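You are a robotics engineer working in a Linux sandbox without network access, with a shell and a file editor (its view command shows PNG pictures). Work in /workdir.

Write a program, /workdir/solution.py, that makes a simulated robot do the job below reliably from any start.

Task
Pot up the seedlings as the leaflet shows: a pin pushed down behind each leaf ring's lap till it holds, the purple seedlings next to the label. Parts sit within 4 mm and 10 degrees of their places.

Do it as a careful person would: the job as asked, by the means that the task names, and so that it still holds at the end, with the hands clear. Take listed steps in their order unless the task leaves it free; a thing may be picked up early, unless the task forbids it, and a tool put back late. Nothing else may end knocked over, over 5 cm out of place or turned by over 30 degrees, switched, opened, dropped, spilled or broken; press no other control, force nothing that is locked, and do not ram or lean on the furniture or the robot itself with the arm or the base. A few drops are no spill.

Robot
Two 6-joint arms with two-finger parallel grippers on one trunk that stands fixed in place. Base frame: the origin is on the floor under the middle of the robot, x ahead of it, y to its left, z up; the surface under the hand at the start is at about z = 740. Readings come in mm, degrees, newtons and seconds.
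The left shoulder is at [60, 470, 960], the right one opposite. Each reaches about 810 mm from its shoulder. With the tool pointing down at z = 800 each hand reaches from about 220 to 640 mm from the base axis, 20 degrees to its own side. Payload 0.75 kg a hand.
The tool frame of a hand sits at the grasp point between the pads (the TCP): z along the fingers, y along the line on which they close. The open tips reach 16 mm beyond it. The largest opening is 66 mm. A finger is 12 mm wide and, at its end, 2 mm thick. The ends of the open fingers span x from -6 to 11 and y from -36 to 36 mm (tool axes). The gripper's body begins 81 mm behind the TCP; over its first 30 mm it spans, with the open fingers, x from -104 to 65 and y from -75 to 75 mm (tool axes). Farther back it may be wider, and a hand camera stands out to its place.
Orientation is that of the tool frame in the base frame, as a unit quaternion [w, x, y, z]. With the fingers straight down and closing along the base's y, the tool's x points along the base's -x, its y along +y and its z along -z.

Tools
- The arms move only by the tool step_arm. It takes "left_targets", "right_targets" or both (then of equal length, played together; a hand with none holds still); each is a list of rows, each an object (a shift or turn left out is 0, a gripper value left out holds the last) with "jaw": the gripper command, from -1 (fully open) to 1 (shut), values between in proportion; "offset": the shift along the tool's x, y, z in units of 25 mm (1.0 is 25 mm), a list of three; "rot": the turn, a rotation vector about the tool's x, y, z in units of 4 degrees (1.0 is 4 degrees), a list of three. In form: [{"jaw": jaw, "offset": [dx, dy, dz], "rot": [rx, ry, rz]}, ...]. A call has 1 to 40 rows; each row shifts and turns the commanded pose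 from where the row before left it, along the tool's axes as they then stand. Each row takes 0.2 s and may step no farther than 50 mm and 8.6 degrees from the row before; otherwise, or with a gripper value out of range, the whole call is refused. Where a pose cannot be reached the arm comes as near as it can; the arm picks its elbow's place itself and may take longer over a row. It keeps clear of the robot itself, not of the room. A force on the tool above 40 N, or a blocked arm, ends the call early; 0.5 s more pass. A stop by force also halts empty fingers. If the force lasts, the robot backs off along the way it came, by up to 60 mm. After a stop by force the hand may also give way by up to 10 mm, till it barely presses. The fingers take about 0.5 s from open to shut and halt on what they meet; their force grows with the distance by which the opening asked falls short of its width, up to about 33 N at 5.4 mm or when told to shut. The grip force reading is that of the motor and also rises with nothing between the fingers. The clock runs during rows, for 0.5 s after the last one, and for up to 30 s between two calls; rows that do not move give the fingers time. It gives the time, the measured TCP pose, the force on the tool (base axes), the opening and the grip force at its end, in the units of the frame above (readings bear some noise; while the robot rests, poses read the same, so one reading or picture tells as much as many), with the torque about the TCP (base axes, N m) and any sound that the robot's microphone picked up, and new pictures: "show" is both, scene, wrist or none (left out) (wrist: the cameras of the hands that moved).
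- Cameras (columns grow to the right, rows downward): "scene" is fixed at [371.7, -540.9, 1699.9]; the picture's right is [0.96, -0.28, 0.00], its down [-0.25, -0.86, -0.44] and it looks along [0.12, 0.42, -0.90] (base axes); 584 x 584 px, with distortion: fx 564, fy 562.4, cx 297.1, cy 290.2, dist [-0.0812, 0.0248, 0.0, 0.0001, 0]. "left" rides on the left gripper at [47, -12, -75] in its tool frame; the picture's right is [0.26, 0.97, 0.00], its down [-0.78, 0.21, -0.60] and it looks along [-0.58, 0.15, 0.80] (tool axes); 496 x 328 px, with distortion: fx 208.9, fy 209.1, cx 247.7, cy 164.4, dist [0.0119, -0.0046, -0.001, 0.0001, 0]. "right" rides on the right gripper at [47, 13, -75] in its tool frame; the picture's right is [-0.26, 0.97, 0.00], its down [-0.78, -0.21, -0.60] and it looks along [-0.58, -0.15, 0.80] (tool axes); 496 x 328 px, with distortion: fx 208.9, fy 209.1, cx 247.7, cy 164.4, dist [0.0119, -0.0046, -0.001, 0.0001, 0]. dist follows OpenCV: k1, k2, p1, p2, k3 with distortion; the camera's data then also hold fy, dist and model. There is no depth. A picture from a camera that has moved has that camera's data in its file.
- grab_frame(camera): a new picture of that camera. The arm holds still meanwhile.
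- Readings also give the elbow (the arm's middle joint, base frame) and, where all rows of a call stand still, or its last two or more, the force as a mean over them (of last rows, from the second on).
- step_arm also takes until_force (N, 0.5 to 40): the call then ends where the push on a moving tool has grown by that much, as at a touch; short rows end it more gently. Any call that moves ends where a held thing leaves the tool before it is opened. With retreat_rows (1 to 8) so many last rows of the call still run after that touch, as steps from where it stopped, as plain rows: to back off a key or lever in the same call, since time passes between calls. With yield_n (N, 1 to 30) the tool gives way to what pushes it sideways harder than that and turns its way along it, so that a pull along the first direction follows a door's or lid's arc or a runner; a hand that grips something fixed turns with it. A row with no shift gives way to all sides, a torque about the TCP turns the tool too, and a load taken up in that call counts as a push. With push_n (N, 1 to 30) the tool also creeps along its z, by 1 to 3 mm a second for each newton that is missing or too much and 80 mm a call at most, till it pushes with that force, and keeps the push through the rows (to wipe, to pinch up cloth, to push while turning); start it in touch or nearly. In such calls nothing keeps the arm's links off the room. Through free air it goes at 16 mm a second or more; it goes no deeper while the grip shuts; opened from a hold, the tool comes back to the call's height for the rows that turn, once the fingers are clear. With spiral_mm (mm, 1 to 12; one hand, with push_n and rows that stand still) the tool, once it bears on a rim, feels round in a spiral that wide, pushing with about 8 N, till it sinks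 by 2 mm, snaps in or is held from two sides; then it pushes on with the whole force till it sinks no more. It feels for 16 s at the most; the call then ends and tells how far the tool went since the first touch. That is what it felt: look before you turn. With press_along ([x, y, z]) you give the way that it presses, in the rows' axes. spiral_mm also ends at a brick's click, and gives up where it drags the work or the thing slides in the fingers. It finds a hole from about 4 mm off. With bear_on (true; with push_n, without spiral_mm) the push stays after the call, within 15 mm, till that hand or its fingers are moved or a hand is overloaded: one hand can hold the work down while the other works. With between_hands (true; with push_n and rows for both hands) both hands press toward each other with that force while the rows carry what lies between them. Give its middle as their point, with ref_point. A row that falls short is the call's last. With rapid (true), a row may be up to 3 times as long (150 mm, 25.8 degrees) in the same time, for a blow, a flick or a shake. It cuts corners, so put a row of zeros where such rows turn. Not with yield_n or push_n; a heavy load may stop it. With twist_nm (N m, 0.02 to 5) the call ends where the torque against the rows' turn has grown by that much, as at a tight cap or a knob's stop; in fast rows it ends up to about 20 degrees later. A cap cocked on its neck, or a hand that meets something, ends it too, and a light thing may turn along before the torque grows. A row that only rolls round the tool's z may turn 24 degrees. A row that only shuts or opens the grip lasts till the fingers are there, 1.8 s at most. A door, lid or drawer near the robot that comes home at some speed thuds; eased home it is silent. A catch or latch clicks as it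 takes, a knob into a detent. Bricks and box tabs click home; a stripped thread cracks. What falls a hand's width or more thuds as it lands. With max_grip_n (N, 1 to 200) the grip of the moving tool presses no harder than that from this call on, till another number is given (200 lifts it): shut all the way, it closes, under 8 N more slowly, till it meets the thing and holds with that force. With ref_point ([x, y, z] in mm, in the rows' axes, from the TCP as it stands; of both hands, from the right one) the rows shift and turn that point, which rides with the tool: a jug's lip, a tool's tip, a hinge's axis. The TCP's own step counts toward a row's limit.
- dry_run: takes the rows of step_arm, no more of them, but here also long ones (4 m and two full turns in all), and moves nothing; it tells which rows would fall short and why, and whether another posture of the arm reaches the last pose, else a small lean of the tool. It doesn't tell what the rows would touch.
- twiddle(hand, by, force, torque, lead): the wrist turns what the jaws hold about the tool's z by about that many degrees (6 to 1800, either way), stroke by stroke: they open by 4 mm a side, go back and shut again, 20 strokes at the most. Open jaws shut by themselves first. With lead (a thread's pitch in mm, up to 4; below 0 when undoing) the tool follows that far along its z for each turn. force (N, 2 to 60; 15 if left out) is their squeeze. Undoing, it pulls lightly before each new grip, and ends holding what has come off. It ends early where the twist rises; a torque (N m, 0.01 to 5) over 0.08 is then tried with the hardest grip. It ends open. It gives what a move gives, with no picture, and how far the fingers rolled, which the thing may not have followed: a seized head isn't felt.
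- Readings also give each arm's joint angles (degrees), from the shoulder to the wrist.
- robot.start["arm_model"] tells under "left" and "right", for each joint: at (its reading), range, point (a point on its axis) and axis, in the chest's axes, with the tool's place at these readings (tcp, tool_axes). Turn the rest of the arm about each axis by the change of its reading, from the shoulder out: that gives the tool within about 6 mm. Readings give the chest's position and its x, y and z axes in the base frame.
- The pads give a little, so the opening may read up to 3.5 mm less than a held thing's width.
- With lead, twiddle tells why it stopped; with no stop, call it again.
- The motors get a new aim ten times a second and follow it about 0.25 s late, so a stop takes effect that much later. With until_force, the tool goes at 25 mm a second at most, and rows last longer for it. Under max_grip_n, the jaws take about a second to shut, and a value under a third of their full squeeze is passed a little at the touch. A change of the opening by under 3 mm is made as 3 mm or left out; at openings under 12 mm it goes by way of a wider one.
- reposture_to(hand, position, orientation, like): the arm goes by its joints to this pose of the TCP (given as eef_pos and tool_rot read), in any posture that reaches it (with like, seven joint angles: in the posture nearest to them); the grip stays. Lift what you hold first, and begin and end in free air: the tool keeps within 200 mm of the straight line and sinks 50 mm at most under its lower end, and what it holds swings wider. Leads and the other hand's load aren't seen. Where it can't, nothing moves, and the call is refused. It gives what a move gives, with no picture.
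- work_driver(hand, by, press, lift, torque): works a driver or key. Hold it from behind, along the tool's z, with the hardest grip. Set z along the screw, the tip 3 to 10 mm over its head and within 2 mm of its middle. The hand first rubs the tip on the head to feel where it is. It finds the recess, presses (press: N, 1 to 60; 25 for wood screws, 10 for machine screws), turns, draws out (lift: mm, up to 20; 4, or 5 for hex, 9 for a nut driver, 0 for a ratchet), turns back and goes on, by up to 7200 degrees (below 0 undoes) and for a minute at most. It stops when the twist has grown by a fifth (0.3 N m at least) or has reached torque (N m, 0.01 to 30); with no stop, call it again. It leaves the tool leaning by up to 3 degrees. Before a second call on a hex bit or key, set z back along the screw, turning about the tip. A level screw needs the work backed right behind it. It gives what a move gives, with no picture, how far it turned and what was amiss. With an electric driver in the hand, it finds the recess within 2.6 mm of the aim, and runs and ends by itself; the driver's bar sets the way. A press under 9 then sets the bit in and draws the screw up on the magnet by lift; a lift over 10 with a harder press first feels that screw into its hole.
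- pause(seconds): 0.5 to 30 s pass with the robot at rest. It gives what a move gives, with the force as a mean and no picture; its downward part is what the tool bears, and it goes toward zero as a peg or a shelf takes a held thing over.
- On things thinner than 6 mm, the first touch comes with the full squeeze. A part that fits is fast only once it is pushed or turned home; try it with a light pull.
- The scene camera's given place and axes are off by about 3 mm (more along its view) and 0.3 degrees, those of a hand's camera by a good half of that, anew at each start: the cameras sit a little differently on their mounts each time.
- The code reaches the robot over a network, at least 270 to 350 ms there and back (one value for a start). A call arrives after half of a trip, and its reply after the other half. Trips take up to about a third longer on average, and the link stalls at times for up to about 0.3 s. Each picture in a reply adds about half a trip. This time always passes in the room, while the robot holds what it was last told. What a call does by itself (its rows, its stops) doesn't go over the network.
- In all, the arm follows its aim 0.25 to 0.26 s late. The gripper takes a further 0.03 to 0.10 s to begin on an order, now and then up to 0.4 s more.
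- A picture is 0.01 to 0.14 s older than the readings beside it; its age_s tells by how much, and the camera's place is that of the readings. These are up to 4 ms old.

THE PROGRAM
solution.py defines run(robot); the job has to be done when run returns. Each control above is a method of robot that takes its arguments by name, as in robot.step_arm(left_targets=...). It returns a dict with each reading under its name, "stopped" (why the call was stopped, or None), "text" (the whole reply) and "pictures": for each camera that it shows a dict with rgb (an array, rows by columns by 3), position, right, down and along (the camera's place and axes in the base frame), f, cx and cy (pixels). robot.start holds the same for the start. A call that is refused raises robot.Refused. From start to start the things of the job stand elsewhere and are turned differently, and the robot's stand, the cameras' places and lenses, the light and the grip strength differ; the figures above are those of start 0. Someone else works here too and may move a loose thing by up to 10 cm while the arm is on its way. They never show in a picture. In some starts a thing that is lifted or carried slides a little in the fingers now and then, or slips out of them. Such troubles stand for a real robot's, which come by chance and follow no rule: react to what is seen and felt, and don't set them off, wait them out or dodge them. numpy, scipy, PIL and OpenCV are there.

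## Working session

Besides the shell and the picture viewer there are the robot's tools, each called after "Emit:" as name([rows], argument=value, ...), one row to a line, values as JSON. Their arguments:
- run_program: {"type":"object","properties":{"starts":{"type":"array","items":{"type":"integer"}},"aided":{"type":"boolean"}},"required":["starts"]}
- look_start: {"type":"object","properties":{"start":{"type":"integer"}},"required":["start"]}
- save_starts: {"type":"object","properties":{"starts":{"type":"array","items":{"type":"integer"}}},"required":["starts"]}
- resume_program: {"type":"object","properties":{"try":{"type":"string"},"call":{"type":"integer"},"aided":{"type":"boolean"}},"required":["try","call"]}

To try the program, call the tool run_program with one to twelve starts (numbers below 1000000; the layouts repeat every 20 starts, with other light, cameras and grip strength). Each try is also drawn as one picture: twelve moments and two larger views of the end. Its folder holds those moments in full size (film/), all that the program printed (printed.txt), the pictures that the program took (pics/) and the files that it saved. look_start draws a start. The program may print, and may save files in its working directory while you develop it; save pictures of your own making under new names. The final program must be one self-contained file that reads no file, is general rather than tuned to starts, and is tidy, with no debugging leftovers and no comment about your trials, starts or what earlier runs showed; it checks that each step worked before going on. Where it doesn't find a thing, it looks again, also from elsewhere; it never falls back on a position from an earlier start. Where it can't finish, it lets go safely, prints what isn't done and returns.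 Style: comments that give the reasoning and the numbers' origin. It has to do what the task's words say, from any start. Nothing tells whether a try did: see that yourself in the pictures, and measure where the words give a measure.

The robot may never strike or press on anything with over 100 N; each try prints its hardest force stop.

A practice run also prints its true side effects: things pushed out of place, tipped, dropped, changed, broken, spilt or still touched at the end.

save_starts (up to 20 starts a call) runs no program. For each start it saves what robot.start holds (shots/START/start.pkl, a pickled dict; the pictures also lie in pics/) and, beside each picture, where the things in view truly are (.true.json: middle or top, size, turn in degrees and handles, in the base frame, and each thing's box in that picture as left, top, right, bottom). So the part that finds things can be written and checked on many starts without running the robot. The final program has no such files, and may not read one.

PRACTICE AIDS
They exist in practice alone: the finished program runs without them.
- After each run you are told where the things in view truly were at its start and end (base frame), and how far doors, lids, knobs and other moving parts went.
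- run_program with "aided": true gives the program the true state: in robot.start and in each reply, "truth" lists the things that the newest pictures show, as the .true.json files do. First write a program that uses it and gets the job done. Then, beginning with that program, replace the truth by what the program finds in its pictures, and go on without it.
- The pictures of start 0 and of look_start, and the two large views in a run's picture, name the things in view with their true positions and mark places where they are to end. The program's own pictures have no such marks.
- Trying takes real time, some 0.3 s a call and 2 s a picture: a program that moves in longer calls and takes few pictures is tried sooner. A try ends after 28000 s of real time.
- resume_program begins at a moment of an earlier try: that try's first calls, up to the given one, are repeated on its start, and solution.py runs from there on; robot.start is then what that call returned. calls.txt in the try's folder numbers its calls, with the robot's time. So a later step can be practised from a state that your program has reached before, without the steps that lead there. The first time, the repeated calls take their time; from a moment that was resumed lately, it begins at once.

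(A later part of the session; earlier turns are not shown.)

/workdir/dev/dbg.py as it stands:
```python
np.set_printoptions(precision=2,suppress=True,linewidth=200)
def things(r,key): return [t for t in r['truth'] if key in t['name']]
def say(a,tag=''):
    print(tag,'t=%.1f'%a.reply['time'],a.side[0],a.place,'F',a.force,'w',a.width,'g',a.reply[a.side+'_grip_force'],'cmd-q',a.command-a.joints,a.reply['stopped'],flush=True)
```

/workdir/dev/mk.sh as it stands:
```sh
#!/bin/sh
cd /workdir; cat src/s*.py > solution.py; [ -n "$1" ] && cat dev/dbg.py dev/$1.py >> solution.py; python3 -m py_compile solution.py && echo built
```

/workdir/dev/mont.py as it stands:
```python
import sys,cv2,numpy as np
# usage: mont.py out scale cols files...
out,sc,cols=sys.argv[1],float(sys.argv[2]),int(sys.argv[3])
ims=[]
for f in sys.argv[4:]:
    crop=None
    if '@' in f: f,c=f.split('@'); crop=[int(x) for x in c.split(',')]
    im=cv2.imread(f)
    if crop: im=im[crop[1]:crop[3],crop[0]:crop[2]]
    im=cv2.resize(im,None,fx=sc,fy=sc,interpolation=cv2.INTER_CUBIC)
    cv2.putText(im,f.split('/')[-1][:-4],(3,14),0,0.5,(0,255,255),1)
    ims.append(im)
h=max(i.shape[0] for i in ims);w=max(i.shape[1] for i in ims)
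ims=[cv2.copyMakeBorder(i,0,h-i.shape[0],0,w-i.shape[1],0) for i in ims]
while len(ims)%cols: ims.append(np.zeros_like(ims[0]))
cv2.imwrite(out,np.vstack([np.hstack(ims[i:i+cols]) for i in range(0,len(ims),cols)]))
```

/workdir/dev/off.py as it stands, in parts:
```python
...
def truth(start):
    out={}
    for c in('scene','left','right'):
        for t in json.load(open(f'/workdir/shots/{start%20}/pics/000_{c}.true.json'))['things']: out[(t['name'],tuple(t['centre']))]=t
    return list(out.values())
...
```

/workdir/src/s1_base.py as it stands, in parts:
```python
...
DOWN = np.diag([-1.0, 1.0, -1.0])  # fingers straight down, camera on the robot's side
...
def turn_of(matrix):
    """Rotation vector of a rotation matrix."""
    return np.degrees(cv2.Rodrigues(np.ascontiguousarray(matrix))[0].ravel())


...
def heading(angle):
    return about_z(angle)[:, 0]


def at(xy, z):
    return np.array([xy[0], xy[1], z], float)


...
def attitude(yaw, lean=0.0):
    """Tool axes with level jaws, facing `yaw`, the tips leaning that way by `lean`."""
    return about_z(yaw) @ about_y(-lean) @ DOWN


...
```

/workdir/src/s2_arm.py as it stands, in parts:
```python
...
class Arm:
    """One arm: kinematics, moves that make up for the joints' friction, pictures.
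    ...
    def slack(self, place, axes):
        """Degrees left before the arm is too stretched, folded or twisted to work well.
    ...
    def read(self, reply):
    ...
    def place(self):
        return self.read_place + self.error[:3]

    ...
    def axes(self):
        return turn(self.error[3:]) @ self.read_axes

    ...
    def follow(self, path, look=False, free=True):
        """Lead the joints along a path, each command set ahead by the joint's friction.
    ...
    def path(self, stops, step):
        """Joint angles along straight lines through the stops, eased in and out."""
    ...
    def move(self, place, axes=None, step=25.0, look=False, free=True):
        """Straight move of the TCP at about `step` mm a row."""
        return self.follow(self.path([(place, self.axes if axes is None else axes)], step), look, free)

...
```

Emit:
run_program(starts=[0], aided=true)

```text
start 0: the program ran to its end; ended at 44 s after 22 calls; force stops 0; side effects: none; picture: runs/009_start0/film.png
truly, at the start (base frame, mm): black potting tray middle [503.0, -23.0, 757.0], turned -97.0 degrees; rolled leaf ring middle [373.0, 390.0, 765.0], turned -78.0 degrees; green plug seedling middle [385.0, -238.0, 789.0], turned -86.0 degrees; rolled leaf ring middle [369.0, 315.0, 765.0], turned -133.0 degrees; green plug seedling middle [505.0, -309.0, 789.0], turned -86.0 degrees; rolled leaf ring middle [457.0, 384.0, 765.0], turned -33.0 degrees; green plug seedling middle [397.0, -397.0, 789.0], turned -86.0 degrees; rolled leaf ring middle [452.0, 308.0, 765.0], turned -88.0 degrees; purple plug seedling middle [499.0, -229.0, 789.0], turned -86.0 degrees; rolled leaf ring middle [539.0, 382.0, 765.0], turned -113.0 degrees; purple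 plug seedling middle [391.0, -317.0, 789.0], turned -86.0 degrees; rolled leaf ring middle [535.0, 302.0, 765.0], turned -58.0 degrees; purple plug seedling middle [516.0, -404.0, 789.0], turned 121.0 degrees; yellow row label middle [594.0, -282.0, 789.0], turned -86.0 degrees; parts board middle [475.0, -311.0, 754.0], turned -86.0 degrees; seed cloth middle [677.0, -500.0, 764.0], its own corners [[578.0, -481.0, 754.0], [652.0, -509.0, 741.0], [769.0, -518.0, 741.0], [669.0, -460.0, 778.0]], 14% lying open
truly, at the end (base frame, mm): black potting tray middle [390.0, 26.0, 757.0], turned -113.0 degrees; green plug seedling middle [385.0, -238.0, 789.0], turned -86.0 degrees; rolled leaf ring middle [369.0, 315.0, 765.0], turned -133.0 degrees; green plug seedling middle [505.0, -309.0, 789.0], turned -86.0 degrees; rolled leaf ring middle [457.0, 384.0, 765.0], turned -33.0 degrees; green plug seedling middle [397.0, -397.0, 789.0], turned -86.0 degrees; rolled leaf ring middle [452.0, 308.0, 765.0], turned -88.0 degrees; purple plug seedling middle [499.0, -229.0, 789.0], turned -86.0 degrees; rolled leaf ring middle [539.0, 382.0, 765.0], turned -113.0 degrees; purple plug seedling middle [391.0, -317.0, 789.0], turned -86.0 degrees; rolled leaf ring middle [535.0, 302.0, 765.0], turned -58.0 degrees; purple plug seedling middle [516.0, -404.0, 789.0], turned 121.0 degrees; yellow row label middle [594.0, -282.0, 789.0], turned -86.0 degrees; palm rib pin middle [499.0, 228.0, 768.0], turned 177.0 degrees; palm rib pin middle [543.0, 225.0, 768.0], turned 177.0 degrees; palm rib pin middle [587.0, 223.0, 768.0], turned 177.0 degrees
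 t=2.5 r [ 330.2 -400.3  984.5] F [7.3 2.9 1.5] w 66.0 g 0.0 cmd-q [-0.36 -0.7   1.01 -0.   -0.75 -0.41] None
{'name': 'black potting tray', 'centre': [503.0, -23.0, 757.0], 'size': [230.0, 180.0, 34.0], 'yaw': -97.0, 'tilt': 0, 'foot_top_z': [740.0, 774.0]}
above t=13.6 l [467.2  53.  843.5] F [-7.7  7.8  0.8] w 66.0 g 0.0 cmd-q [-0.    0.4  -0.12  0.46 -0.23 -0.28] None
[ 1.1  -1.77  1.94]
near t=21.1 l [467.5  51.4 785. ] F [ 2.3 -2.  -4.4] w 66.0 g 0.0 cmd-q [ 0.18 -1.17 -0.48  0.09  0.08  0.1 ] None
[ 0.48 -0.15  0.47]
at t=25.1 l [468.   51.4 771.4] F [-8.9  7.9  3.2] w 66.0 g 0.0 cmd-q [ 0.22  0.33  0.41  0.86 -0.32 -0.2 ] None
[ 0.07 -0.28 -0.95]
shut t=28.6 l [467.2  49.7 771.3] F [-10.3   8.7   3.6] w 47.7 g 19.8 cmd-q [ 0.41  0.04  0.98  0.81 -0.78 -0.12] None
drag t=31.0 l [445.7  65.4 771.9] F [ 11.8 -10.9  -5.8] w 47.7 g 19.6 cmd-q [-0.63 -1.16  0.67  0.33 -0.   -0.01] None
[{'name': 'black potting tray', 'centre': [478.0, -9.0, 757.0], 'size': [230.0, 180.0, 34.0], 'yaw': -102.0, 'tilt': 0, 'foot_top_z': [740.0, 774.0]}]
drag t=34.0 l [420.5  81.7 771.9] F [ 8.1 -4.9 -0.4] w 47.1 g 19.7 cmd-q [-0.61 -1.04  0.46 -0.1  -0.06  0.63] None
[{'name': 'black potting tray', 'centre': [449.0, 4.0, 757.0], 'size': [230.0, 180.0, 34.0], 'yaw': -105.0, 'tilt': 0, 'foot_top_z': [740.0, 774.0]}]
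drag t=36.4 l [396.5  97.2 772. ] F [ 9.7 -7.9 -0.8] w 47.3 g 20.6 cmd-q [-0.79 -1.12  0.67  0.04 -0.3   0.65] None
[{'name': 'black potting tray', 'centre': [419.0, 16.0, 757.0], 'size': [230.0, 180.0, 34.0], 'yaw': -110.0, 'tilt': 0, 'foot_top_z': [740.0, 774.0]}]
drag t=38.9 l [371.  112.2 771.7] F [ 9.5 -7.5 -0.8] w 46.4 g 17.8 cmd-q [-0.81 -1.07  0.5   0.17 -0.13  0.61] None
[{'name': 'black potting tray', 'centre': [390.0, 26.0, 757.0], 'size': [230.0, 180.0, 34.0], 'yaw': -113.0, 'tilt': 0, 'foot_top_z': [740.0, 774.0]}]
 t=40.9 l [365.6 108.9 772.8] F [ 4.5 -3.  -4.7] w 66.0 g 0.1 cmd-q [-0.1  -0.78  0.2   0.36 -0.1  -0.23] None
 t=43.8 l [366.6 109.1 924.9] F [-0.2  0.  -3.9] w 66.0 g 0.0 cmd-q [-0.1  -0.74 -0.81  0.6   0.35 -0.48] None
```

```bash
cd /workdir && cat > tmp/t.py <<'E'
exec(open('dev/off.py').read())
for st in range(20):
    T=truth(st)
    g=lambda k:[t for t in T if k in t['name']]
    tr=g('tray'); b=g('board'); lab=g('label'); rings=np.array([t['centre'][:2] for t in g('ring')]); sd=np.array([t['centre'][:2] for t in g('seedling')])
    print(st,'tray',[(t['centre'][:2],t['yaw']) for t in tr],'boards',[(t['centre'][:2],t['yaw']) for t in b],'lab',[(t['centre'][:2],t['yaw']) for t in lab],'rings',len(rings),rings.mean(0).round() if len(rings) else None,'seed',len(sd),sd.mean(0).round(),[t['name'] for t in T if not any(k in t['name'] for k in('tray','board','label','ring','seedling','pin','cloth'))])
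E
python3 tmp/t.py; python3 dev/mont.py tmp/a.png 0.62 5 $(for i in 1 2 3 4 5 6 7 8 9 10 11 12 13 14 15 16 17 18 19 0; do echo shots/$i/pics/000_scene.png; done)
```

```text
0 tray [([503.0, -23.0], -97.0)] boards [([475.0, -311.0], -86.0)] lab [([594.0, -282.0], -86.0)] rings 6 [454. 347.] seed 6 [ 449. -316.] []
1 tray [([475.0, 45.0], -79.0)] boards [([438.0, -264.0], -90.0)] lab [([559.0, -243.0], -90.0)] rings 6 [394. 381.] seed 6 [ 410. -264.] []
2 tray [([452.0, 42.0], -115.0)] boards [([436.0, -262.0], -88.0)] lab [([557.0, -239.0], -88.0)] rings 6 [400. 403.] seed 6 [ 406. -261.] []
3 tray [([438.0, 24.0], -89.0)] boards [([430.0, -295.0], -90.0)] lab [([551.0, -275.0], -90.0)] rings 6 [402. 339.] seed 6 [ 404. -292.] []
4 tray [([436.0, 53.0], -99.0)] boards [] lab [([525.0, -213.0], -86.0)] rings 5 [403. 382.] seed 6 [ 379. -246.] []
5 tray [([521.0, 111.0], -88.0)] boards [([488.0, -215.0], -97.0)] lab [([611.0, -209.0], -97.0)] rings 6 [468. 427.] seed 6 [ 461. -215.] []
6 tray [([520.0, 96.0], -80.0)] boards [] lab [([657.0, -188.0], -88.0)] rings 6 [514. 415.] seed 6 [ 506. -211.] []
7 tray [([519.0, 131.0], -92.0)] boards [([480.0, -145.0], -90.0), ([487.0, 448.0], -88.0)] lab [([601.0, -125.0], -90.0)] rings 6 [449. 478.] seed 6 [ 455. -148.] []
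8 tray [([530.0, -12.0], -101.0)] boards [([476.0, -310.0], -95.0)] lab [([599.0, -301.0], -95.0)] rings 6 [443. 329.] seed 6 [ 450. -311.] []
9 tray [([477.0, 103.0], -100.0)] boards [([430.0, -195.0], -90.0)] lab [([551.0, -175.0], -90.0)] rings 6 [404. 444.] seed 6 [ 402. -195.] []
10 tray [([408.0, 19.0], -91.0)] boards [] lab [([493.0, -273.0], -83.0)] rings 6 [360. 343.] seed 6 [ 346. -314.] []
11 tray [([437.0, -2.0], -97.0)] boards [([434.0, -297.0], -80.0)] lab [([549.0, -255.0], -80.0)] rings 6 [409. 328.] seed 6 [ 407. -302.] []
12 tray [([480.0, 97.0], -74.0)] boards [] lab [([599.0, -191.0], -94.0)] rings 6 [450. 432.] seed 6 [ 448. -198.] []
13 tray [([473.0, -17.0], -76.0)] boards [([471.0, -314.0], -89.0), ([501.0, 285.0], -93.0)] lab [([591.0, -292.0], -89.0)] rings 5 [467. 326.] seed 6 [ 444. -316.] []
14 tray [([512.0, 27.0], -100.0)] boards [([480.0, -245.0], -90.0)] lab [([601.0, -225.0], -90.0)] rings 6 [471. 399.] seed 6 [ 450. -252.] []
15 tray [([456.0, 43.0], -99.0)] boards [([426.0, -266.0], -84.0)] lab [([544.0, -234.0], -84.0)] rings 6 [403. 388.] seed 6 [ 399. -268.] []
16 tray [([536.0, 40.0], -103.0)] boards [([523.0, -243.0], -86.0), ([540.0, 336.0], -92.0)] lab [([643.0, -215.0], -86.0)] rings 6 [505. 368.] seed 6 [ 494. -246.] []
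17 tray [([440.0, 36.0], -89.0)] boards [] lab [([543.0, -240.0], -97.0)] rings 6 [394. 392.] seed 6 [ 393. -242.] []
18 tray [([425.0, 86.0], -109.0)] boards [([424.0, -208.0], -86.0), ([446.0, 417.0], -82.0)] lab [([543.0, -180.0], -86.0)] rings 6 [408. 442.] seed 6 [ 396. -210.] []
19 tray [([455.0, 57.0], -96.0)] boards [] lab [([550.0, -228.0], -90.0)] rings 6 [393. 367.] seed 6 [ 400. -248.] []
```

View /workdir/tmp/a.png

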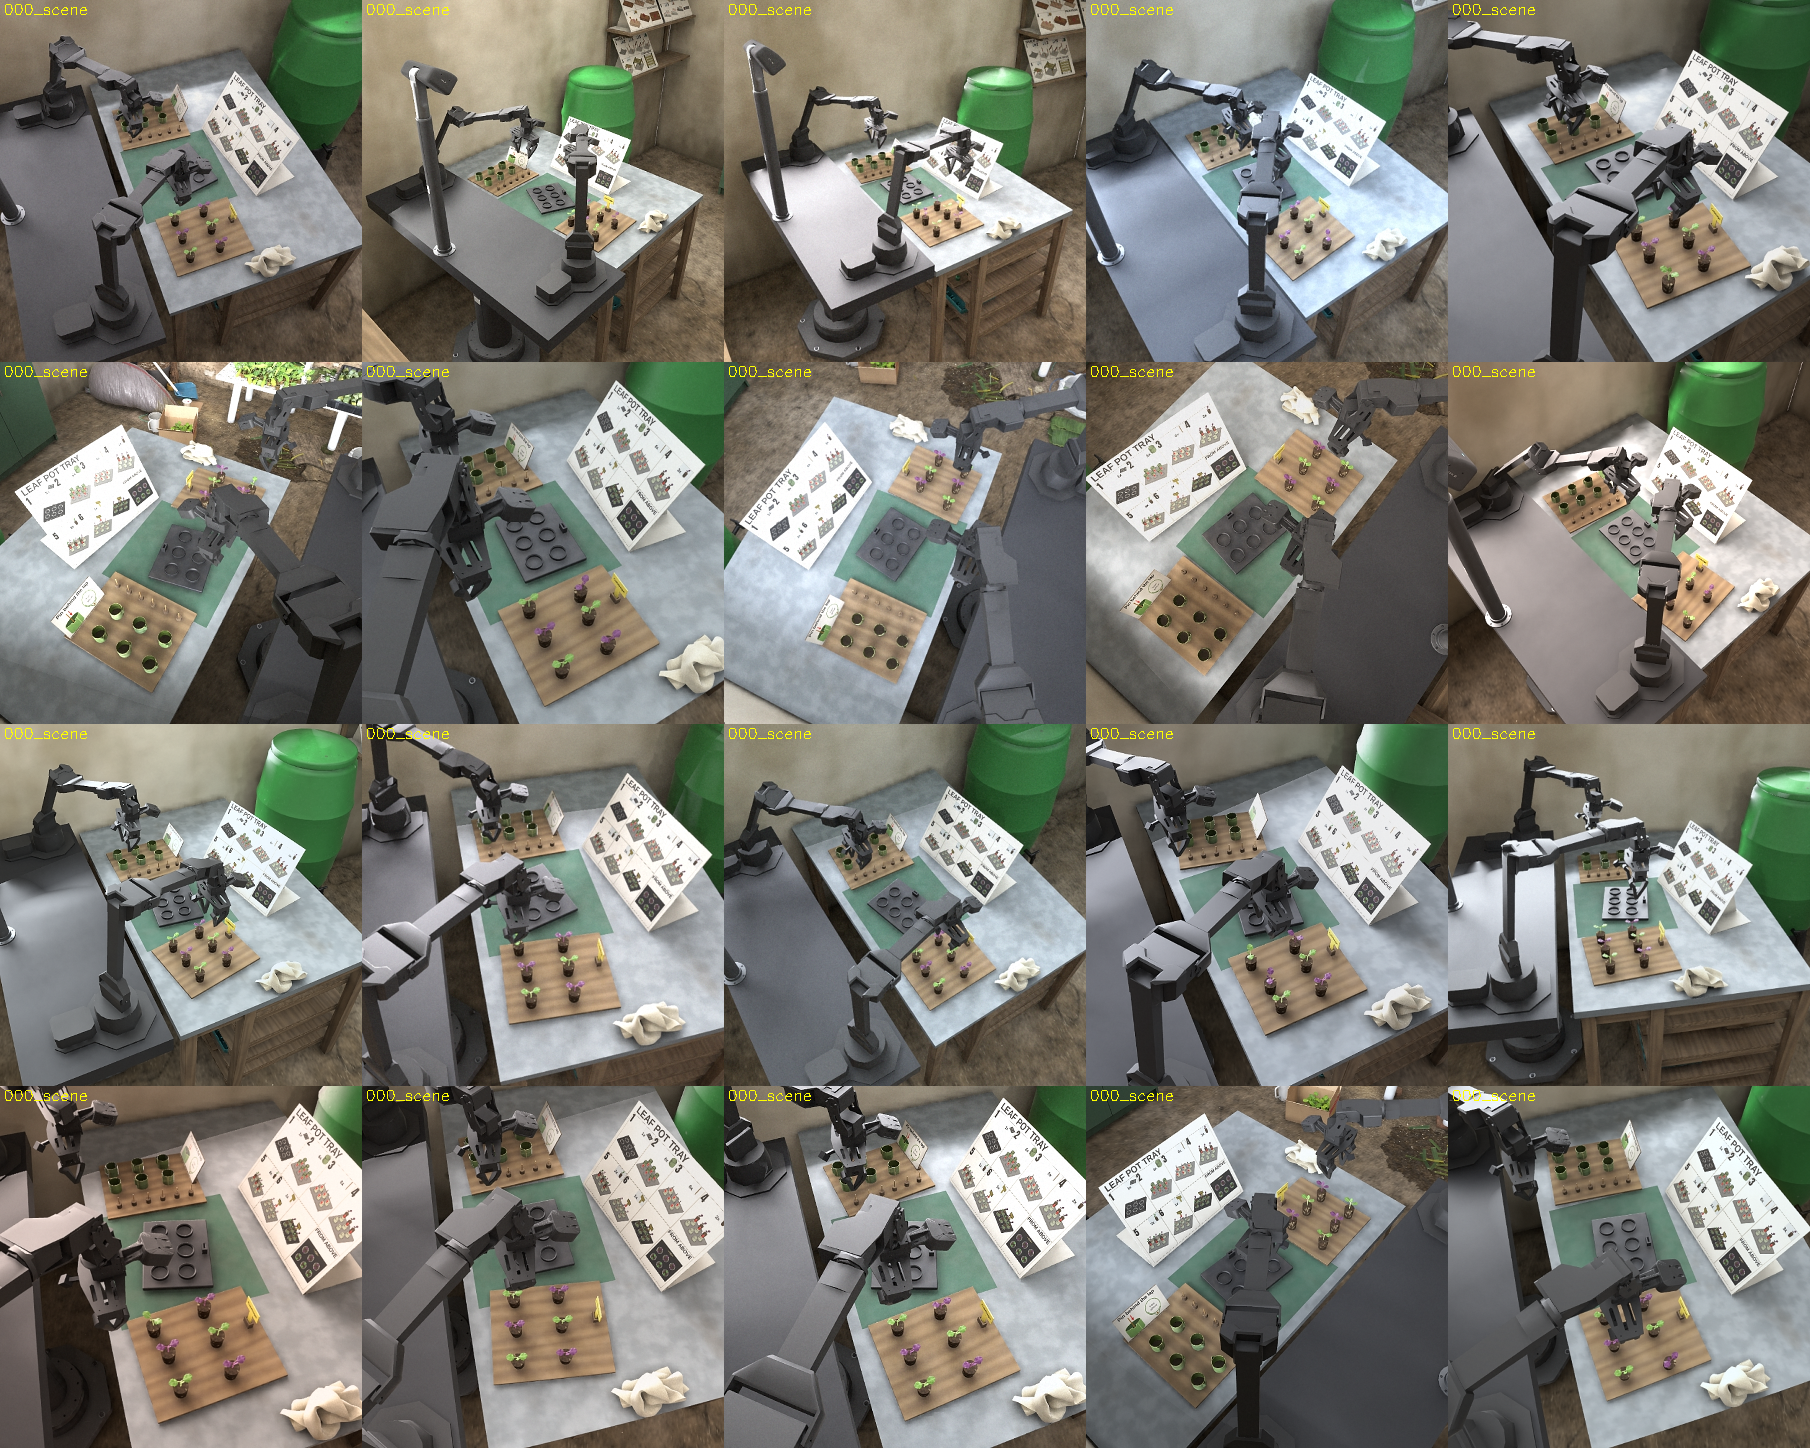

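```bash
cd /workdir && cat tmp/t2.py; python3 dev/mont.py tmp/a.png 1.25 3 runs/008_start10/pics/00{3,4,5}_left.png runs/008_start10/pics/011_left.png runs/009_start0/pics/*left.png 2>&1 | tail -3; ls runs/009_start0/pics runs/008_start10/pics | grep png | tr '\n' ' '
```

```text
import sys;sys.path.insert(0,'dev')
from vis0 import *
names,X=pickle.load(open('tmp/trayfit.pkl','rb'))
X=X.copy();X[:,2]+=750-738.9
cams=[Cam.load(f'runs/008_start10/pics/{n}').moved(x) for n,x in zip(names,X)]
C=np.array([408,19,0.]);Z=Rz(-91)
W=lambda P: np.asarray(P,float)@Z.T+C
def rect(c,x0,y0,z,hx,hy,res):
    Xg,Yg=np.meshgrid(np.arange(-hx,hx,res)+x0,-np.arange(-hy,hy,res)+y0)
    uv=c.px(W(np.stack([Xg,Yg,np.full_like(Xg,z)],-1))).astype(np.float32)
    im=cv2.remap(c.rgb[...,::-1].copy(),uv[...,0],uv[...,1],cv2.INTER_CUBIC);im=np.clip(im*1.8,0,255).astype(np.uint8)
    for a in range(-hx,hx+1,5):
        for b in range(-hy,hy+1,5): cv2.circle(im,(int((a+hx)/res),int((b+hy)/res)),1,(0,0,255) if a and b else (0,255,255),-1)
    return im
rows=[np.hstack([rect(cams[i],0,79,z,20,15,.11) for i in(3,5,9,8)]) for z in (772,774)]
rows.append(np.hstack([rect(cams[i],x,y,760,30,30,.165) for i,x,y in((3,-70,25),(1,-70,-45),(8,70,-45),(5,0,25))]))
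w=min(r.shape[1] for r in rows)
cv2.imwrite('tmp/a.png',np.vstack([r[:,:w] for r in rows]))
    im=cv2.resize(im,None,fx=sc,fy=sc,interpolation=cv2.INTER_CUBIC)
cv2.error: OpenCV(4.12.0) /io/opencv/modules/imgproc/src/resize.cpp:4208: error: (-215:Assertion failed) !ssize.empty() in function 'resize'

000_left.png 000_right.png 000_scene.png 002_left.png 002_scene.png 003_left.png 004_left.png 006_left.png 007_left.png 008_left.png 010_left.png 011_left.png 015_right.png 018_right.png 020_right.png 023_right.png 024_right.png 026_right.png 028_right.png 029_right.png 031_right.png 032_right.png 035_right.png 036_right.png 000_left.png 000_right.png 000_scene.png 009_left.png 015_left.png 019_left.png 020_left.png 021_left.png 023_left.png 024_left.png 026_left.png 028_left.png 
```

```bash
cd /workdir && cat > dev/e6.py <<'E'
import pickle
def run(robot):
    L=Arm(robot,'left');R=Arm(robot,'right');log=[]
    def shot(a,p,A,tag):
        if a.slack(p,A)<0: print('skip',tag,p);return
        if np.linalg.norm(p-a.place)>120 or np.linalg.norm(turn_of(A@a.axes.T))>60:
            h=max(p[2],a.place[2],900);a.follow(a.path([(at(a.place,h),a.axes),(at(p,h),A)],30))
        a.move(p,A,look=True);say(a,tag)
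        log.append(dict(side=a.side,tag=tag,cmd=a.command.copy(),way=a.way.copy(),reply=a.reply))
    R.move(np.array([330,-400,980.]),DOWN)
    tray=things(robot.start,'tray')[0];c=np.array(tray['centre'])
    rng=np.random.default_rng(1)
    for a,s in((L,1),(R,-1)):
        n=0
        for k in range(400):
            yaw=-s*40+rng.uniform(-70,70);lean=rng.uniform(-8,28);z=rng.choice([805,830,870,910])
            aim=at(c+rng.uniform(-40,40,3),752);A=attitude(yaw,lean)
            p=at(aim-heading(yaw)*(z-752)*np.tan(np.radians(lean+10))*rng.uniform(0.3,1),z)
            if a.slack(p,A)<1 or p[0]>c[0]+30 or abs(p[1]-c[1])>130 and z<860: continue
            shot(a,p,A,'tray');n+=1
            if n>=(16 if s>0 else 7):break
        b=c+[-50,s*330,0]
        for d,z,yaw,lean in(((-60,0),950,0,0),((-30,-s*60),900,0,0),((0,0),870,40,10),((40,0),870,-40,0),((-40,0),870,90,0)):
            shot(a,at(b+[*d,0],z),attitude(yaw,lean),'board')
        if s>0:
            for d,z,yaw,lean in(((-40,-110),830,0,0),((30,-110),820,-20,10),((0,-20),820,0,0)):
                shot(a,at(b+[*d,0],z),attitude(yaw,lean),'board')
        a.move(at(a.place,950));a.move(np.array([330,s*400,980.]),DOWN)
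    pickle.dump(dict(start=robot.start,log=log),open('log.pkl','wb'))
E
dev/mk.sh e6
```

```text
built
```

Emit:
run_program(starts=[10,3,15,12], aided=true)

```text
start 10: the program ran to its end; ended at 201 s after 59 calls; force stops 0; side effects: none; picture: runs/010_start10/film.png
truly, at the start (base frame, mm): black potting tray middle [408.0, 19.0, 757.0], turned -91.0 degrees; rolled leaf ring middle [282.0, 391.0, 765.0], turned -81.0 degrees; green plug seedling middle [281.0, -239.0, 789.0], turned -83.0 degrees; rolled leaf ring middle [274.0, 316.0, 765.0], turned -136.0 degrees; green plug seedling middle [405.0, -305.0, 789.0], turned -83.0 degrees; rolled leaf ring middle [365.0, 380.0, 765.0], turned -36.0 degrees; green plug seedling middle [287.0, -411.0, 789.0], turned -171.0 degrees; rolled leaf ring middle [356.0, 305.0, 765.0], turned -91.0 degrees; purple plug seedling middle [395.0, -225.0, 789.0], turned -83.0 degrees; rolled leaf ring middle [447.0, 374.0, 765.0], turned -116.0 degrees; purple plug seedling middle [291.0, -319.0, 789.0], turned -83.0 degrees; rolled leaf ring middle [439.0, 294.0, 765.0], turned -61.0 degrees; purple plug seedling middle [415.0, -384.0, 789.0], turned -83.0 degrees; yellow row label middle [493.0, -273.0, 789.0], turned -83.0 degrees; palm rib pin middle [268.0, 237.0, 768.0], turned 174.0 degrees; palm rib pin middle [311.0, 232.0, 768.0], turned 174.0 degrees
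truly, at the end (base frame, mm): black potting tray middle [408.0, 19.0, 757.0], turned -91.0 degrees; rolled leaf ring middle [282.0, 391.0, 765.0], turned -81.0 degrees; rolled leaf ring middle [274.0, 316.0, 765.0], turned -136.0 degrees; green plug seedling middle [405.0, -305.0, 789.0], turned -83.0 degrees; rolled leaf ring middle [365.0, 380.0, 765.0], turned -36.0 degrees; green plug seedling middle [287.0, -411.0, 789.0], turned -171.0 degrees; rolled leaf ring middle [356.0, 305.0, 765.0], turned -91.0 degrees; purple plug seedling middle [395.0, -225.0, 789.0], turned -83.0 degrees; rolled leaf ring middle [447.0, 374.0, 765.0], turned -116.0 degrees; purple plug seedling middle [291.0, -319.0, 789.0], turned -83.0 degrees; rolled leaf ring middle [439.0, 294.0, 765.0], turned -61.0 degrees; purple plug seedling middle [415.0, -384.0, 789.0], turned -83.0 degrees; palm rib pin middle [355.0, 227.0, 768.0], turned 174.0 degrees; palm rib pin middle [443.0, 217.0, 768.0], turned 174.0 degrees; parts board middle [375.0, -308.0, 754.0], turned -83.0 degrees; parts board middle [394.0, 309.0, 786.0], turned -96.0 degrees
 cmd-q [ 0.19  0.55  0.46 -0.01 -0.19 -0.13] None
tray t=78.4 l [363.3  57.3 909.7] F [-7.5  8.1 -0.6] w 66.1 g 0.0 cmd-q [ 0.26  0.65 -0.84 -0.07  0.38  0.32] None
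board t=83.9 l [297.5 348.3 948.8] F [-5.2  3.6 -2.2] w 66.1 g 0.1 cmd-q [-0.71  0.94 -1.35  1.04  0.99 -0.83] None
board t=86.1 l [328.6 287.9 899.6] F [-6.5  5.5 -0.1] w 66.1 g 0.2 cmd-q [-0.75  0.79 -1.16  1.22  0.7  -1.36] None
board t=89.5 l [358.5 348.4 868.5] F [ 1.8 -1.1  3.2] w 66.1 g 0.0 cmd-q [ 0.06  0.55  0.01  0.87  0.97 -0.67] None
board t=96.8 l [396.9 347.8 869.2] F [1.2 0.2 3.5] w 66.1 g 0.2 cmd-q [-0.45  0.44  0.11  1.15  0.43 -0.88] None
board t=106.5 l [317.1 348.9 869.3] F [ 1.3 -1.4  4.7] w 66.1 g 0.0 cmd-q [-0.02  0.68  0.03  1.39  0.48 -0.92] None
board t=114.6 l [318.3 238.3 829.3] F [ 1.6 -0.4  3.7] w 66.1 g 0.0 cmd-q [-0.47  0.63  0.3   0.4   0.57 -0.31] None
board t=117.2 l [388.8 237.9 820.6] F [-4.7  4.5  1.6] w 66.1 g 0.0 cmd-q [ 0.06  0.59 -0.65  0.84  0.38 -0.29] None
board t=119.8 l [356.5 326.9 820.5] F [ 6.7 -4.  -3.8] w 66.1 g 0.0 cmd-q [ 0.04 -0.63  0.38  1.47  0.48 -1.61] None
tray t=131.6 r [388.9  29.2 866.2] F [-0.9  0.2  3.3] w 66.1 g 0.0 cmd-q [-0.22 -0.23  0.91  0.54 -0.52  0.16] None
tray t=133.6 r [367.5 -12.6 829.3] F [ 2.2  5.1 -2.9] w 66.1 g 0.1 cmd-q [-0.22 -1.54  0.68  0.56 -0.34 -0.57] None
tray t=136.0 r [418.6  39.7 807.7] F [ -9.6 -16.3   1.2] w 66.1 g 0.1 cmd-q [ 0.43 -1.08  2.06 -0.1  -1.6   0.73] None
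tray t=143.9 r [416.5 -47.5 914.6] F [-7.2 -6.3  0. ] w 66.1 g 0.1 cmd-q [-0.2  -0.06  0.41  0.45 -0.71 -0.56] None
tray t=149.5 r [390.1   2.6 807. ] F [0.5 1.7 3.7] w 66.1 g 0.0 cmd-q [-0.23 -0.06  1.31  0.65 -1.04 -0.3 ] None
tray t=155.3 r [438.  -45.8 908.2] F [11.2 10.9 -0.5] w 66.1 g 0.1 cmd-q [-0.18 -1.89  1.42 -0.   -0.6  -0.5 ] None
tray t=164.1 r [344.7  59.4 829.9] F [0.8 1.6 4.2] w 66.1 g 0.0 cmd-q [ 0.16 -0.43  1.49  0.57 -0.93  0.37] None
board t=170.8 r [ 297.1 -311.5  949.3] F [-5.8 -2.8 -2.1] w 66.1 g 0.1 cmd-q [ 0.04  0.22 -0.28 -0.35 -0.02  0.06] None
board t=173.2 r [ 329.6 -251.6  900.9] F [-5.4 -5.9  0.2] w 66.1 g 0.1 cmd-q [ 0.64  0.39 -0.29 -0.53 -0.16  0.81] None
board t=176.7 r [ 355.9 -309.   874.3] F [ 6.   4.7 -2.5] w 66.1 g 0.1 cmd-q [-0.33 -0.49  0.64  0.17 -0.44 -0.6 ] None
board t=184.0 r [ 397.5 -313.2  868.2] F [1.9 0.8 2. ] w 66.1 g 0.0 cmd-q [-0.03  0.22  0.57 -0.67 -0.25  0.57] None
board t=193.7 r [ 317.5 -310.5  869.4] F [-0.3  1.2  2.3] w 66.1 g 0.0 cmd-q [-0.23  0.38  0.65 -0.15 -0.2   0.05] None

start 3: the program ran to its end; ended at 208 s after 59 calls; force stops 0; side effects: none; picture: runs/010_start3/film.png
truly, at the start (base frame, mm): black potting tray middle [438.0, 24.0, 757.0], turned -89.0 degrees; rolled leaf ring middle [322.0, 385.0, 765.0], turned -80.0 degrees; green plug seedling middle [345.0, -215.0, 789.0], turned -90.0 degrees; rolled leaf ring middle [316.0, 309.0, 765.0], turned -135.0 degrees; green plug seedling middle [460.0, -295.0, 789.0], turned -90.0 degrees; rolled leaf ring middle [406.0, 376.0, 765.0], turned -35.0 degrees; green plug seedling middle [345.0, -375.0, 789.0], turned -90.0 degrees; rolled leaf ring middle [398.0, 300.0, 765.0], turned -90.0 degrees; purple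 plug seedling middle [460.0, -215.0, 789.0], turned -90.0 degrees; rolled leaf ring middle [487.0, 372.0, 765.0], turned -115.0 degrees; purple plug seedling middle [351.0, -280.0, 789.0], turned 151.0 degrees; rolled leaf ring middle [481.0, 291.0, 765.0], turned -60.0 degrees; purple plug seedling middle [460.0, -375.0, 789.0], turned -90.0 degrees; yellow row label middle [551.0, -275.0, 789.0], turned -90.0 degrees; parts board middle [430.0, -295.0, 754.0], turned -90.0 degrees; seed cloth middle [626.0, -501.0, 764.0], its own corners [[527.0, -481.0, 754.0], [601.0, -509.0, 741.0], [719.0, -518.0, 741.0], [619.0, -460.0, 778.0]], 14% lying open
truly, at the end (base frame, mm): black potting tray middle [438.0, 24.0, 757.0], turned -89.0 degrees; rolled leaf ring middle [322.0, 385.0, 765.0], turned -80.0 degrees; green plug seedling middle [345.0, -215.0, 789.0], turned -90.0 degrees; rolled leaf ring middle [316.0, 309.0, 765.0], turned -135.0 degrees; green plug seedling middle [460.0, -295.0, 789.0], turned -90.0 degrees; rolled leaf ring middle [406.0, 376.0, 765.0], turned -35.0 degrees; green plug seedling middle [345.0, -375.0, 789.0], turned -90.0 degrees; rolled leaf ring middle [398.0, 300.0, 765.0], turned -90.0 degrees; purple plug seedling middle [460.0, -215.0, 789.0], turned -90.0 degrees; rolled leaf ring middle [487.0, 372.0, 765.0], turned -115.0 degrees; purple plug seedling middle [351.0, -280.0, 789.0], turned 151.0 degrees; rolled leaf ring middle [481.0, 291.0, 765.0], turned -60.0 degrees; purple plug seedling middle [460.0, -375.0, 789.0], turned -90.0 degrees; yellow row label middle [551.0, -275.0, 789.0], turned -90.0 degrees; palm rib pin middle [399.0, 223.0, 768.0], turned 175.0 degrees; parts board middle [436.0, 305.0, 786.0],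 turned -95.0 degrees
g 0.0 cmd-q [ 0.17  1.06 -1.05  0.61  0.61  0.28] None
tray t=84.8 l [424.8  75.  870. ] F [ 8.6 -9.  -1.9] w 65.9 g 0.1 cmd-q [-0.15 -1.02  0.2   0.53 -0.13 -0.51] None
board t=91.0 l [328.5 354.2 949. ] F [-5.7  3.2 -1.4] w 65.9 g 0.0 cmd-q [-0.65  0.77 -1.05  1.01  0.31 -0.81] None
board t=93.3 l [359.9 292.1 898.9] F [-5.3  3.7  0.5] w 65.9 g 0.1 cmd-q [-0.6   0.35 -0.63  1.21  0.18 -1.23] None
board t=96.8 l [386.7 352.8 868.5] F [ 0.9 -0.3  4.1] w 65.9 g 0.1 cmd-q [ 0.14  0.55 -0.23  1.21  0.67 -1.11] None
board t=104.1 l [428.3 356.7 869.5] F [0.6 0.1 3.4] w 65.9 g 0.0 cmd-q [-0.25  0.43 -0.1   1.21  0.26 -1.06] None
board t=113.9 l [347.3 353.9 869.2] F [0.4 0.2 3.1] w 65.9 g 0.1 cmd-q [-0.43  0.7  -0.19  1.35  0.26 -0.98] None
board t=122.1 l [346.5 241.6 830.7] F [ 0.4 -0.3  3.1] w 65.9 g 0.1 cmd-q [0.01 0.67 0.02 0.62 0.02 0.06] None
board t=124.8 l [418.6 241.4 820.1] F [-6.6  3.6  1.7] w 65.9 g 0.1 cmd-q [ 0.31  0.39 -0.43  1.02 -0.16 -0.5 ] None
board t=127.5 l [386.8 334.  820.2] F [ 7.4 -3.4 -4. ] w 65.9 g 0.0 cmd-q [ 0.08 -0.83  0.14  1.23  0.14 -1.2 ] None
tray t=139.6 r [400.7  -9.  826.9] F [0.6 2.2 3.3] w 65.9 g 0.1 cmd-q [-0.25  0.01  0.68  0.8  -0.43  0.1 ] None
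tray t=146.6 r [443.5 -44.6 909.7] F [12.7 11.5  0.2] w 65.9 g 0.1 cmd-q [-0.38 -1.67  0.92  0.57 -0.48 -0.29] None
tray t=149.7 r [425.    5.7 805. ] F [ -9.6 -13.4   2. ] w 65.9 g 0.1 cmd-q [ 0.31 -0.49  0.77  0.85 -0.85 -0.05] None
tray t=155.8 r [468.  -39.6 911.5] F [-6.8 -6.4  0.3] w 65.9 g 0.0 cmd-q [-0.43 -0.32  0.71  0.51 -0.51  0.12] None
tray t=164.7 r [376.4  64.2 828.2] F [-3.1 -7.7  1. ] w 65.9 g 0.0 cmd-q [ 0.33 -1.    1.82  0.55 -1.03  0.81] None
tray t=169.0 r [439.9   5.3 808.8] F [ -9.4 -10.3   1.5] w 65.9 g 0.1 cmd-q [-0.33 -0.18  0.27  0.93 -0.69 -0.34] None
tray t=171.9 r [387.2 -12.5 911. ] F [ 0.9 -0.9 -5.6] w 65.9 g 0.0 cmd-q [ 0.15 -1.49 -0.46  1.01  0.03  0.15] None
board t=177.4 r [ 326.7 -307.   950.3] F [-6.9 -2.5 -2. ] w 65.9 g 0.1 cmd-q [-0.48  0.64 -0.65  0.07  0.22 -0.53] None
board t=179.9 r [ 361.1 -247.6  899.9] F [-5.8 -5.2 -0.3] w 65.9 g 0.0 cmd-q [ 0.23  0.43 -0.44  0.44  0.11 -0.22] None
board t=183.4 r [ 388.1 -303.1  876.3] F [ 6.9  4.8 -1.1] w 65.9 g 0.1 cmd-q [-0.7  -0.47  0.62  0.92 -0.18 -1.33] None
board t=190.5 r [ 427.9 -307.8  869.3] F [0.8 1.2 3.5] w 65.9 g 0.0 cmd-q [-0.3   0.28  0.7  -0.19 -0.44  0.19] None
board t=200.3 r [ 346.3 -305.3  867.8] F [1.  0.1 3.3] w 65.9 g 0.1 cmd-q [ 0.07  0.5   0.59  0.47 -0.08 -0.77] None

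start 15: the program ran to its end; ended at 203 s after 59 calls; force stops 0; side effects: none; picture: runs/010_start15/film.png
truly, at the start (base frame, mm): black potting tray middle [456.0, 43.0, 757.0], turned -99.0 degrees; rolled leaf ring middle [320.0, 427.0, 765.0], turned -75.0 degrees; green plug seedling middle [334.0, -195.0, 789.0], turned -84.0 degrees; rolled leaf ring middle [320.0, 351.0, 765.0], turned -130.0 degrees; green plug seedling middle [456.0, -263.0, 789.0], turned -84.0 degrees; rolled leaf ring middle [404.0, 425.0, 765.0], turned -30.0 degrees; green plug seedling middle [350.0, -354.0, 789.0], turned -84.0 degrees; rolled leaf ring middle [403.0, 349.0, 765.0], turned -85.0 degrees; purple plug seedling middle [448.0, -183.0, 789.0], turned -84.0 degrees; rolled leaf ring middle [486.0, 428.0, 765.0], turned -110.0 degrees; purple plug seedling middle [342.0, -274.0, 789.0], turned -84.0 degrees; rolled leaf ring middle [486.0, 347.0, 765.0], turned -55.0 degrees; purple plug seedling middle [464.0, -342.0, 789.0], turned -84.0 degrees; yellow row label middle [544.0, -234.0, 789.0], turned -84.0 degrees; parts board middle [426.0, -266.0, 754.0], turned -84.0 degrees; seed cloth middle [627.0, -450.0, 764.0], its own corners [[528.0, -431.0, 754.0], [602.0, -459.0, 741.0], [719.0, -468.0, 741.0], [619.0, -410.0, 778.0]], 14% lying open
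truly, at the end (base frame, mm): black potting tray middle [456.0, 43.0, 757.0], turned -99.0 degrees; rolled leaf ring middle [320.0, 427.0, 765.0], turned -75.0 degrees; green plug seedling middle [334.0, -195.0, 789.0], turned -84.0 degrees; green plug seedling middle [456.0, -263.0, 789.0], turned -84.0 degrees; rolled leaf ring middle [404.0, 425.0, 765.0], turned -30.0 degrees; green plug seedling middle [350.0, -354.0, 789.0], turned -84.0 degrees; rolled leaf ring middle [403.0, 349.0, 765.0], turned -85.0 degrees; purple plug seedling middle [448.0, -183.0, 789.0], turned -84.0 degrees; rolled leaf ring middle [486.0, 428.0, 765.0], turned -110.0 degrees; purple plug seedling middle [342.0, -274.0, 789.0], turned -84.0 degrees; rolled leaf ring middle [486.0, 347.0, 765.0], turned -55.0 degrees; purple plug seedling middle [464.0, -342.0, 789.0], turned -84.0 degrees; yellow row label middle [544.0, -234.0, 789.0], turned -84.0 degrees; palm rib pin middle [411.0, 271.0, 768.0], turned 180.0 degrees; parts board middle [440.0, 357.0, 786.0], turned -90.0 degrees; parts board middle [426.0, -266.0, 754.0], turned -84.0 degrees
g 0.0 cmd-q [ 0.33 -1.78  1.42  0.08 -0.63  0.08] None
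tray t=82.0 l [442.2  96.8 872.6] F [10.5 -8.8 -2.3] w 65.9 g 0.1 cmd-q [-0.47 -1.21  0.88  0.86 -0.67 -0.97] None
board t=87.9 l [346.3 372.9 948.9] F [-7.5  2.1 -3.4] w 65.9 g 0.1 cmd-q [-0.63  0.37 -0.37  0.96 -0.12 -0.83] None
board t=90.1 l [374.9 312.1 901.3] F [-5.9  4.7  0. ] w 65.9 g 0.0 cmd-q [-0.37  0.82 -0.58  0.88 -0.35 -0.81] None
board t=93.4 l [404.7 372.8 866.5] F [ 0.4 -0.8  3.3] w 65.9 g 0.1 cmd-q [ 0.11  0.36  0.38  1.4   0.04 -1.25] None
board t=100.6 l [445.2 372.9 869.6] F [ 2.1 -0.6  3.9] w 65.9 g 0.0 cmd-q [-0.38  0.45  0.27  1.03 -0.01 -0.1 ] None
board t=110.1 l [365.9 372.4 868. ] F [1.8 0.2 3.4] w 65.9 g 0.1 cmd-q [-0.22  0.42  0.23  0.96  0.29 -0.6 ] None
board t=118.1 l [366.2 263.7 831.3] F [ 2.5 -0.1  3. ] w 65.9 g 0.1 cmd-q [-0.48  0.72  0.4   0.38 -0.24 -0.75] None
board t=120.6 l [434.6 260.9 820.4] F [-9.   3.7  2.6] w 65.9 g 0.1 cmd-q [ 0.28  0.72 -0.6   0.81 -0.28 -0.18] None
board t=123.2 l [404.6 352.6 820.1] F [ 6.6 -2.6 -4. ] w 65.9 g 0.0 cmd-q [ 0.2  -0.63  0.37  1.01 -0.27 -1.01] None
tray t=135.1 r [414.1  11.8 821.7] F [-3.5 -5.   2.9] w 65.9 g 0.0 cmd-q [-0.29 -0.28  0.87  0.69 -0.59  0.3 ] None
tray t=141.9 r [461.  -26.  907.7] F [11.8 12.6  0.2] w 65.9 g 0.0 cmd-q [-0.39 -1.73  1.2   0.8  -0.6  -0.27] None
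tray t=144.8 r [440.6  25.1 802.8] F [-11.2 -16.2   1.8] w 65.9 g 0.2 cmd-q [ 0.38 -0.5   0.58  0.69 -0.51  0.15] None
tray t=147.0 r [460.3  21.6 802.7] F [12.6 14.1 -4.8] w 65.9 g 0.2 cmd-q [-0.22 -1.66  0.41  0.85 -0.21 -0.15] None
tray t=153.7 r [398.7  11.6 867.7] F [0.3 1.4 3.3] w 65.9 g 0.1 cmd-q [-0.32 -0.25  1.1   0.83 -0.33  0.21] None
tray t=157.5 r [409.1  57.5 802.6] F [0.6 0.4 1.7] w 65.9 g 0.1 cmd-q [ 0.56 -0.08  0.51  0.82 -0.29 -0.13] None
tray t=164.8 r [450.1 -10.5 831.3] F [0.6 0.7 4. ] w 65.9 g 0.1 cmd-q [-0.13  0.16  0.97  0.74 -0.78 -0.49] None
board t=173.6 r [ 347.8 -285.   952.2] F [-6.2 -4.9 -1.3] w 65.9 g 0.0 cmd-q [ 0.51  0.5  -0.45  0.21  0.19  0.14] None
board t=175.8 r [ 377.5 -224.2  900.2] F [-5.9 -5.4 -0.3] w 65.9 g 0.1 cmd-q [ 0.35  0.35 -0.35  0.24 -0.16 -0.03] None
board t=179.1 r [ 404.3 -286.9  872.5] F [ 5.8  3.3 -3.2] w 65.9 g 0.1 cmd-q [-0.25 -0.7   0.34  0.1  -0.1  -0.21] None
board t=186.3 r [ 446.2 -287.3  869.8] F [0.7 1.5 3.9] w 65.9 g 0.1 cmd-q [-0.23  0.38  0.71 -0.14 -0.4   0.41] None
board t=195.8 r [ 365.4 -286.7  868.9] F [1.9 0.4 4.4] w 65.9 g 0.1 cmd-q [ 0.39  0.64  0.36  0.47  0.06 -0.26] None

start 12: the program ran to its end; ended at 181 s after 54 calls; force stops 0; side effects: none; picture: runs/010_start12/film.png
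truly, at the start (base frame, mm): black potting tray middle [480.0, 97.0, 757.0], turned -74.0 degrees; rolled leaf ring middle [366.0, 470.0, 765.0], turned -74.0 degrees; green plug seedling middle [386.0, -106.0, 789.0], turned 162.0 degrees; rolled leaf ring middle [368.0, 394.0, 765.0], turned -129.0 degrees; green plug seedling middle [507.0, -204.0, 789.0], turned -94.0 degrees; rolled leaf ring middle [451.0, 469.0, 765.0], turned -29.0 degrees; green plug seedling middle [386.0, -275.0, 789.0], turned -94.0 degrees; rolled leaf ring middle [450.0, 393.0, 765.0], turned -84.0 degrees; purple plug seedling middle [513.0, -124.0, 789.0], turned -94.0 degrees; rolled leaf ring middle [532.0, 473.0, 765.0], turned -109.0 degrees; purple plug seedling middle [392.0, -196.0, 789.0], turned -94.0 degrees; rolled leaf ring middle [533.0, 392.0, 765.0], turned -54.0 degrees; purple plug seedling middle [501.0, -284.0, 789.0], turned -94.0 degrees; yellow row label middle [599.0, -191.0, 789.0], turned -94.0 degrees; palm rib pin middle [371.0, 315.0, 768.0], turned -179.0 degrees; palm rib pin middle [415.0, 315.0, 768.0], turned -179.0 degrees
truly, at the end (base frame, mm): black potting tray middle [480.0, 97.0, 757.0], turned -74.0 degrees; rolled leaf ring middle [366.0, 470.0, 765.0], turned -74.0 degrees; green plug seedling middle [386.0, -106.0, 789.0], turned 162.0 degrees; rolled leaf ring middle [368.0, 394.0, 765.0], turned -129.0 degrees; green plug seedling middle [507.0, -204.0, 789.0], turned -94.0 degrees; rolled leaf ring middle [451.0, 469.0, 765.0], turned -29.0 degrees; green plug seedling middle [386.0, -275.0, 789.0], turned -94.0 degrees; rolled leaf ring middle [450.0, 393.0, 765.0], turned -84.0 degrees; purple plug seedling middle [513.0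, -124.0, 789.0], turned -94.0 degrees; rolled leaf ring middle [532.0, 473.0, 765.0], turned -109.0 degrees; purple plug seedling middle [392.0, -196.0, 789.0], turned -94.0 degrees; rolled leaf ring middle [533.0, 392.0, 765.0], turned -54.0 degrees; purple plug seedling middle [501.0, -284.0, 789.0], turned -94.0 degrees; yellow row label middle [599.0, -191.0, 789.0], turned -94.0 degrees; palm rib pin middle [415.0, 315.0, 768.0], turned -179.0 degrees; palm rib pin middle [547.0, 316.0, 768.0], turned -179.0 degrees
 cmd-q [-0.3   0.33 -0.65  0.09  0.25 -0.16] None
tray t=72.9 l [480.5 108.5 805.8] F [ 0.8 -1.5  3.4] w 65.9 g 0.0 cmd-q [ 0.33  0.38  0.42  0.09 -0.16 -0.45] None
board t=79.7 l [369.1 426.4 948.6] F [-6.8  2.6 -2.1] w 65.9 g 0.1 cmd-q [-0.45  0.62 -1.14  0.85  0.54 -0.51] None
board t=81.9 l [401.8 365.5 900.5] F [-6.4  3.3 -0.1] w 65.9 g 0.0 cmd-q [-0.41  0.38 -0.59  1.02  0.02 -0.69] None
board t=85.3 l [428.5 426.2 868.8] F [ 1.7 -0.5  2.9] w 65.9 g 0.1 cmd-q [ 0.38  0.57 -0.12  0.98  0.47 -0.77] None
board t=92.5 l [471.  425.6 870.6] F [1.4 1.2 3.4] w 65.9 g 0.1 cmd-q [-0.14  0.55  0.01  0.85  0.21 -0.21] None
board t=102.2 l [389.6 426.1 868.9] F [3.  0.8 3.9] w 65.9 g 0.0 cmd-q [-0.16  0.74 -0.16  0.78  0.47 -0.2 ] None
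board t=110.3 l [390.5 316.9 830.4] F [1.1 0.  2.6] w 65.9 g 0.1 cmd-q [-0.05  0.72  0.13  0.33  0.14  0.31] None
board t=112.9 l [459.8 315.6 818.4] F [-6.8  1.6  1.7] w 65.9 g 0.0 cmd-q [ 0.39  0.48 -0.86  0.79  0.43 -0.15] None
board t=115.5 l [427.5 406.6 820.5] F [ 4.  -0.3 -3.5] w 65.9 g 0.0 cmd-q [ 0.4  -0.55 -0.2   1.18  0.41 -0.74] None
tray t=128.2 r [459.8 -12.1 906.9] F [1.2 2.1 3.4] w 65.9 g 0.2 cmd-q [-0.29 -0.43  1.56  0.42 -0.87 -0.84] None
tray t=131.4 r [413.5  41.8 911.3] F [-11.1 -17.5  -3.1] w 65.9 g 0.0 cmd-q [ 0.14 -0.28  0.53  0.47 -0.71  0.13] None
tray t=133.9 r [417.1  97.  831.2] F [-10.2 -17.8   2. ] w 65.9 g 0.0 cmd-q [ 0.28  0.09 -0.25  0.1  -0.37  0.64] None
tray t=136.4 r [433.3  38.  866.2] F [11.3 17.2 -1. ] w 65.9 g 0.2 cmd-q [-0.26 -1.95  1.33  0.24 -0.79  0.61] None
tray t=138.4 r [463.9  49.5 831.9] F [-11.5 -16.1   2. ] w 65.9 g 0.1 cmd-q [-0.19 -0.5   0.73  0.23 -0.9  -0.2 ] None
tray t=141.8 r [435.5  48.2 832.6] F [-6.7 -7.6  1.7] w 65.9 g 0.0 cmd-q [-0.28 -0.33  0.54  0.28 -0.29 -0.53] None
tray t=144.4 r [411.6  37.1 866. ] F [ 7.2 10.9 -2. ] w 65.9 g 0.1 cmd-q [ 0.18 -1.94  1.19  0.52 -0.45  0.18] None
board t=150.6 r [ 368.3 -233.1  951.1] F [-8.3 -5.9 -2. ] w 65.9 g 0.0 cmd-q [-0.28  0.63 -0.94 -0.05  0.58  0.37] None
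board t=153.0 r [ 400.3 -172.4  901.1] F [-7.3 -7.1  0.1] w 65.9 g 0.0 cmd-q [ 0.2   0.53 -0.74  0.04  0.25  0.07] None
board t=156.4 r [ 426.7 -232.4  872.4] F [ 8.6  6.6 -2. ] w 65.9 g 0.0 cmd-q [-0.46 -0.75  0.41  0.17 -0.13 -0.73] None
board t=163.7 r [ 468.3 -234.1  869. ] F [1.4 1.2 3.3] w 65.9 g 0.0 cmd-q [ 0.22  0.35  0.65 -0.49 -0.34  0.69] None
board t=173.3 r [ 388.8 -233.8  868.4] F [0.3 0.8 4.2] w 65.9 g 0.1 cmd-q [-0.45  0.56  0.4   0.19 -0.16 -0.29] None
```

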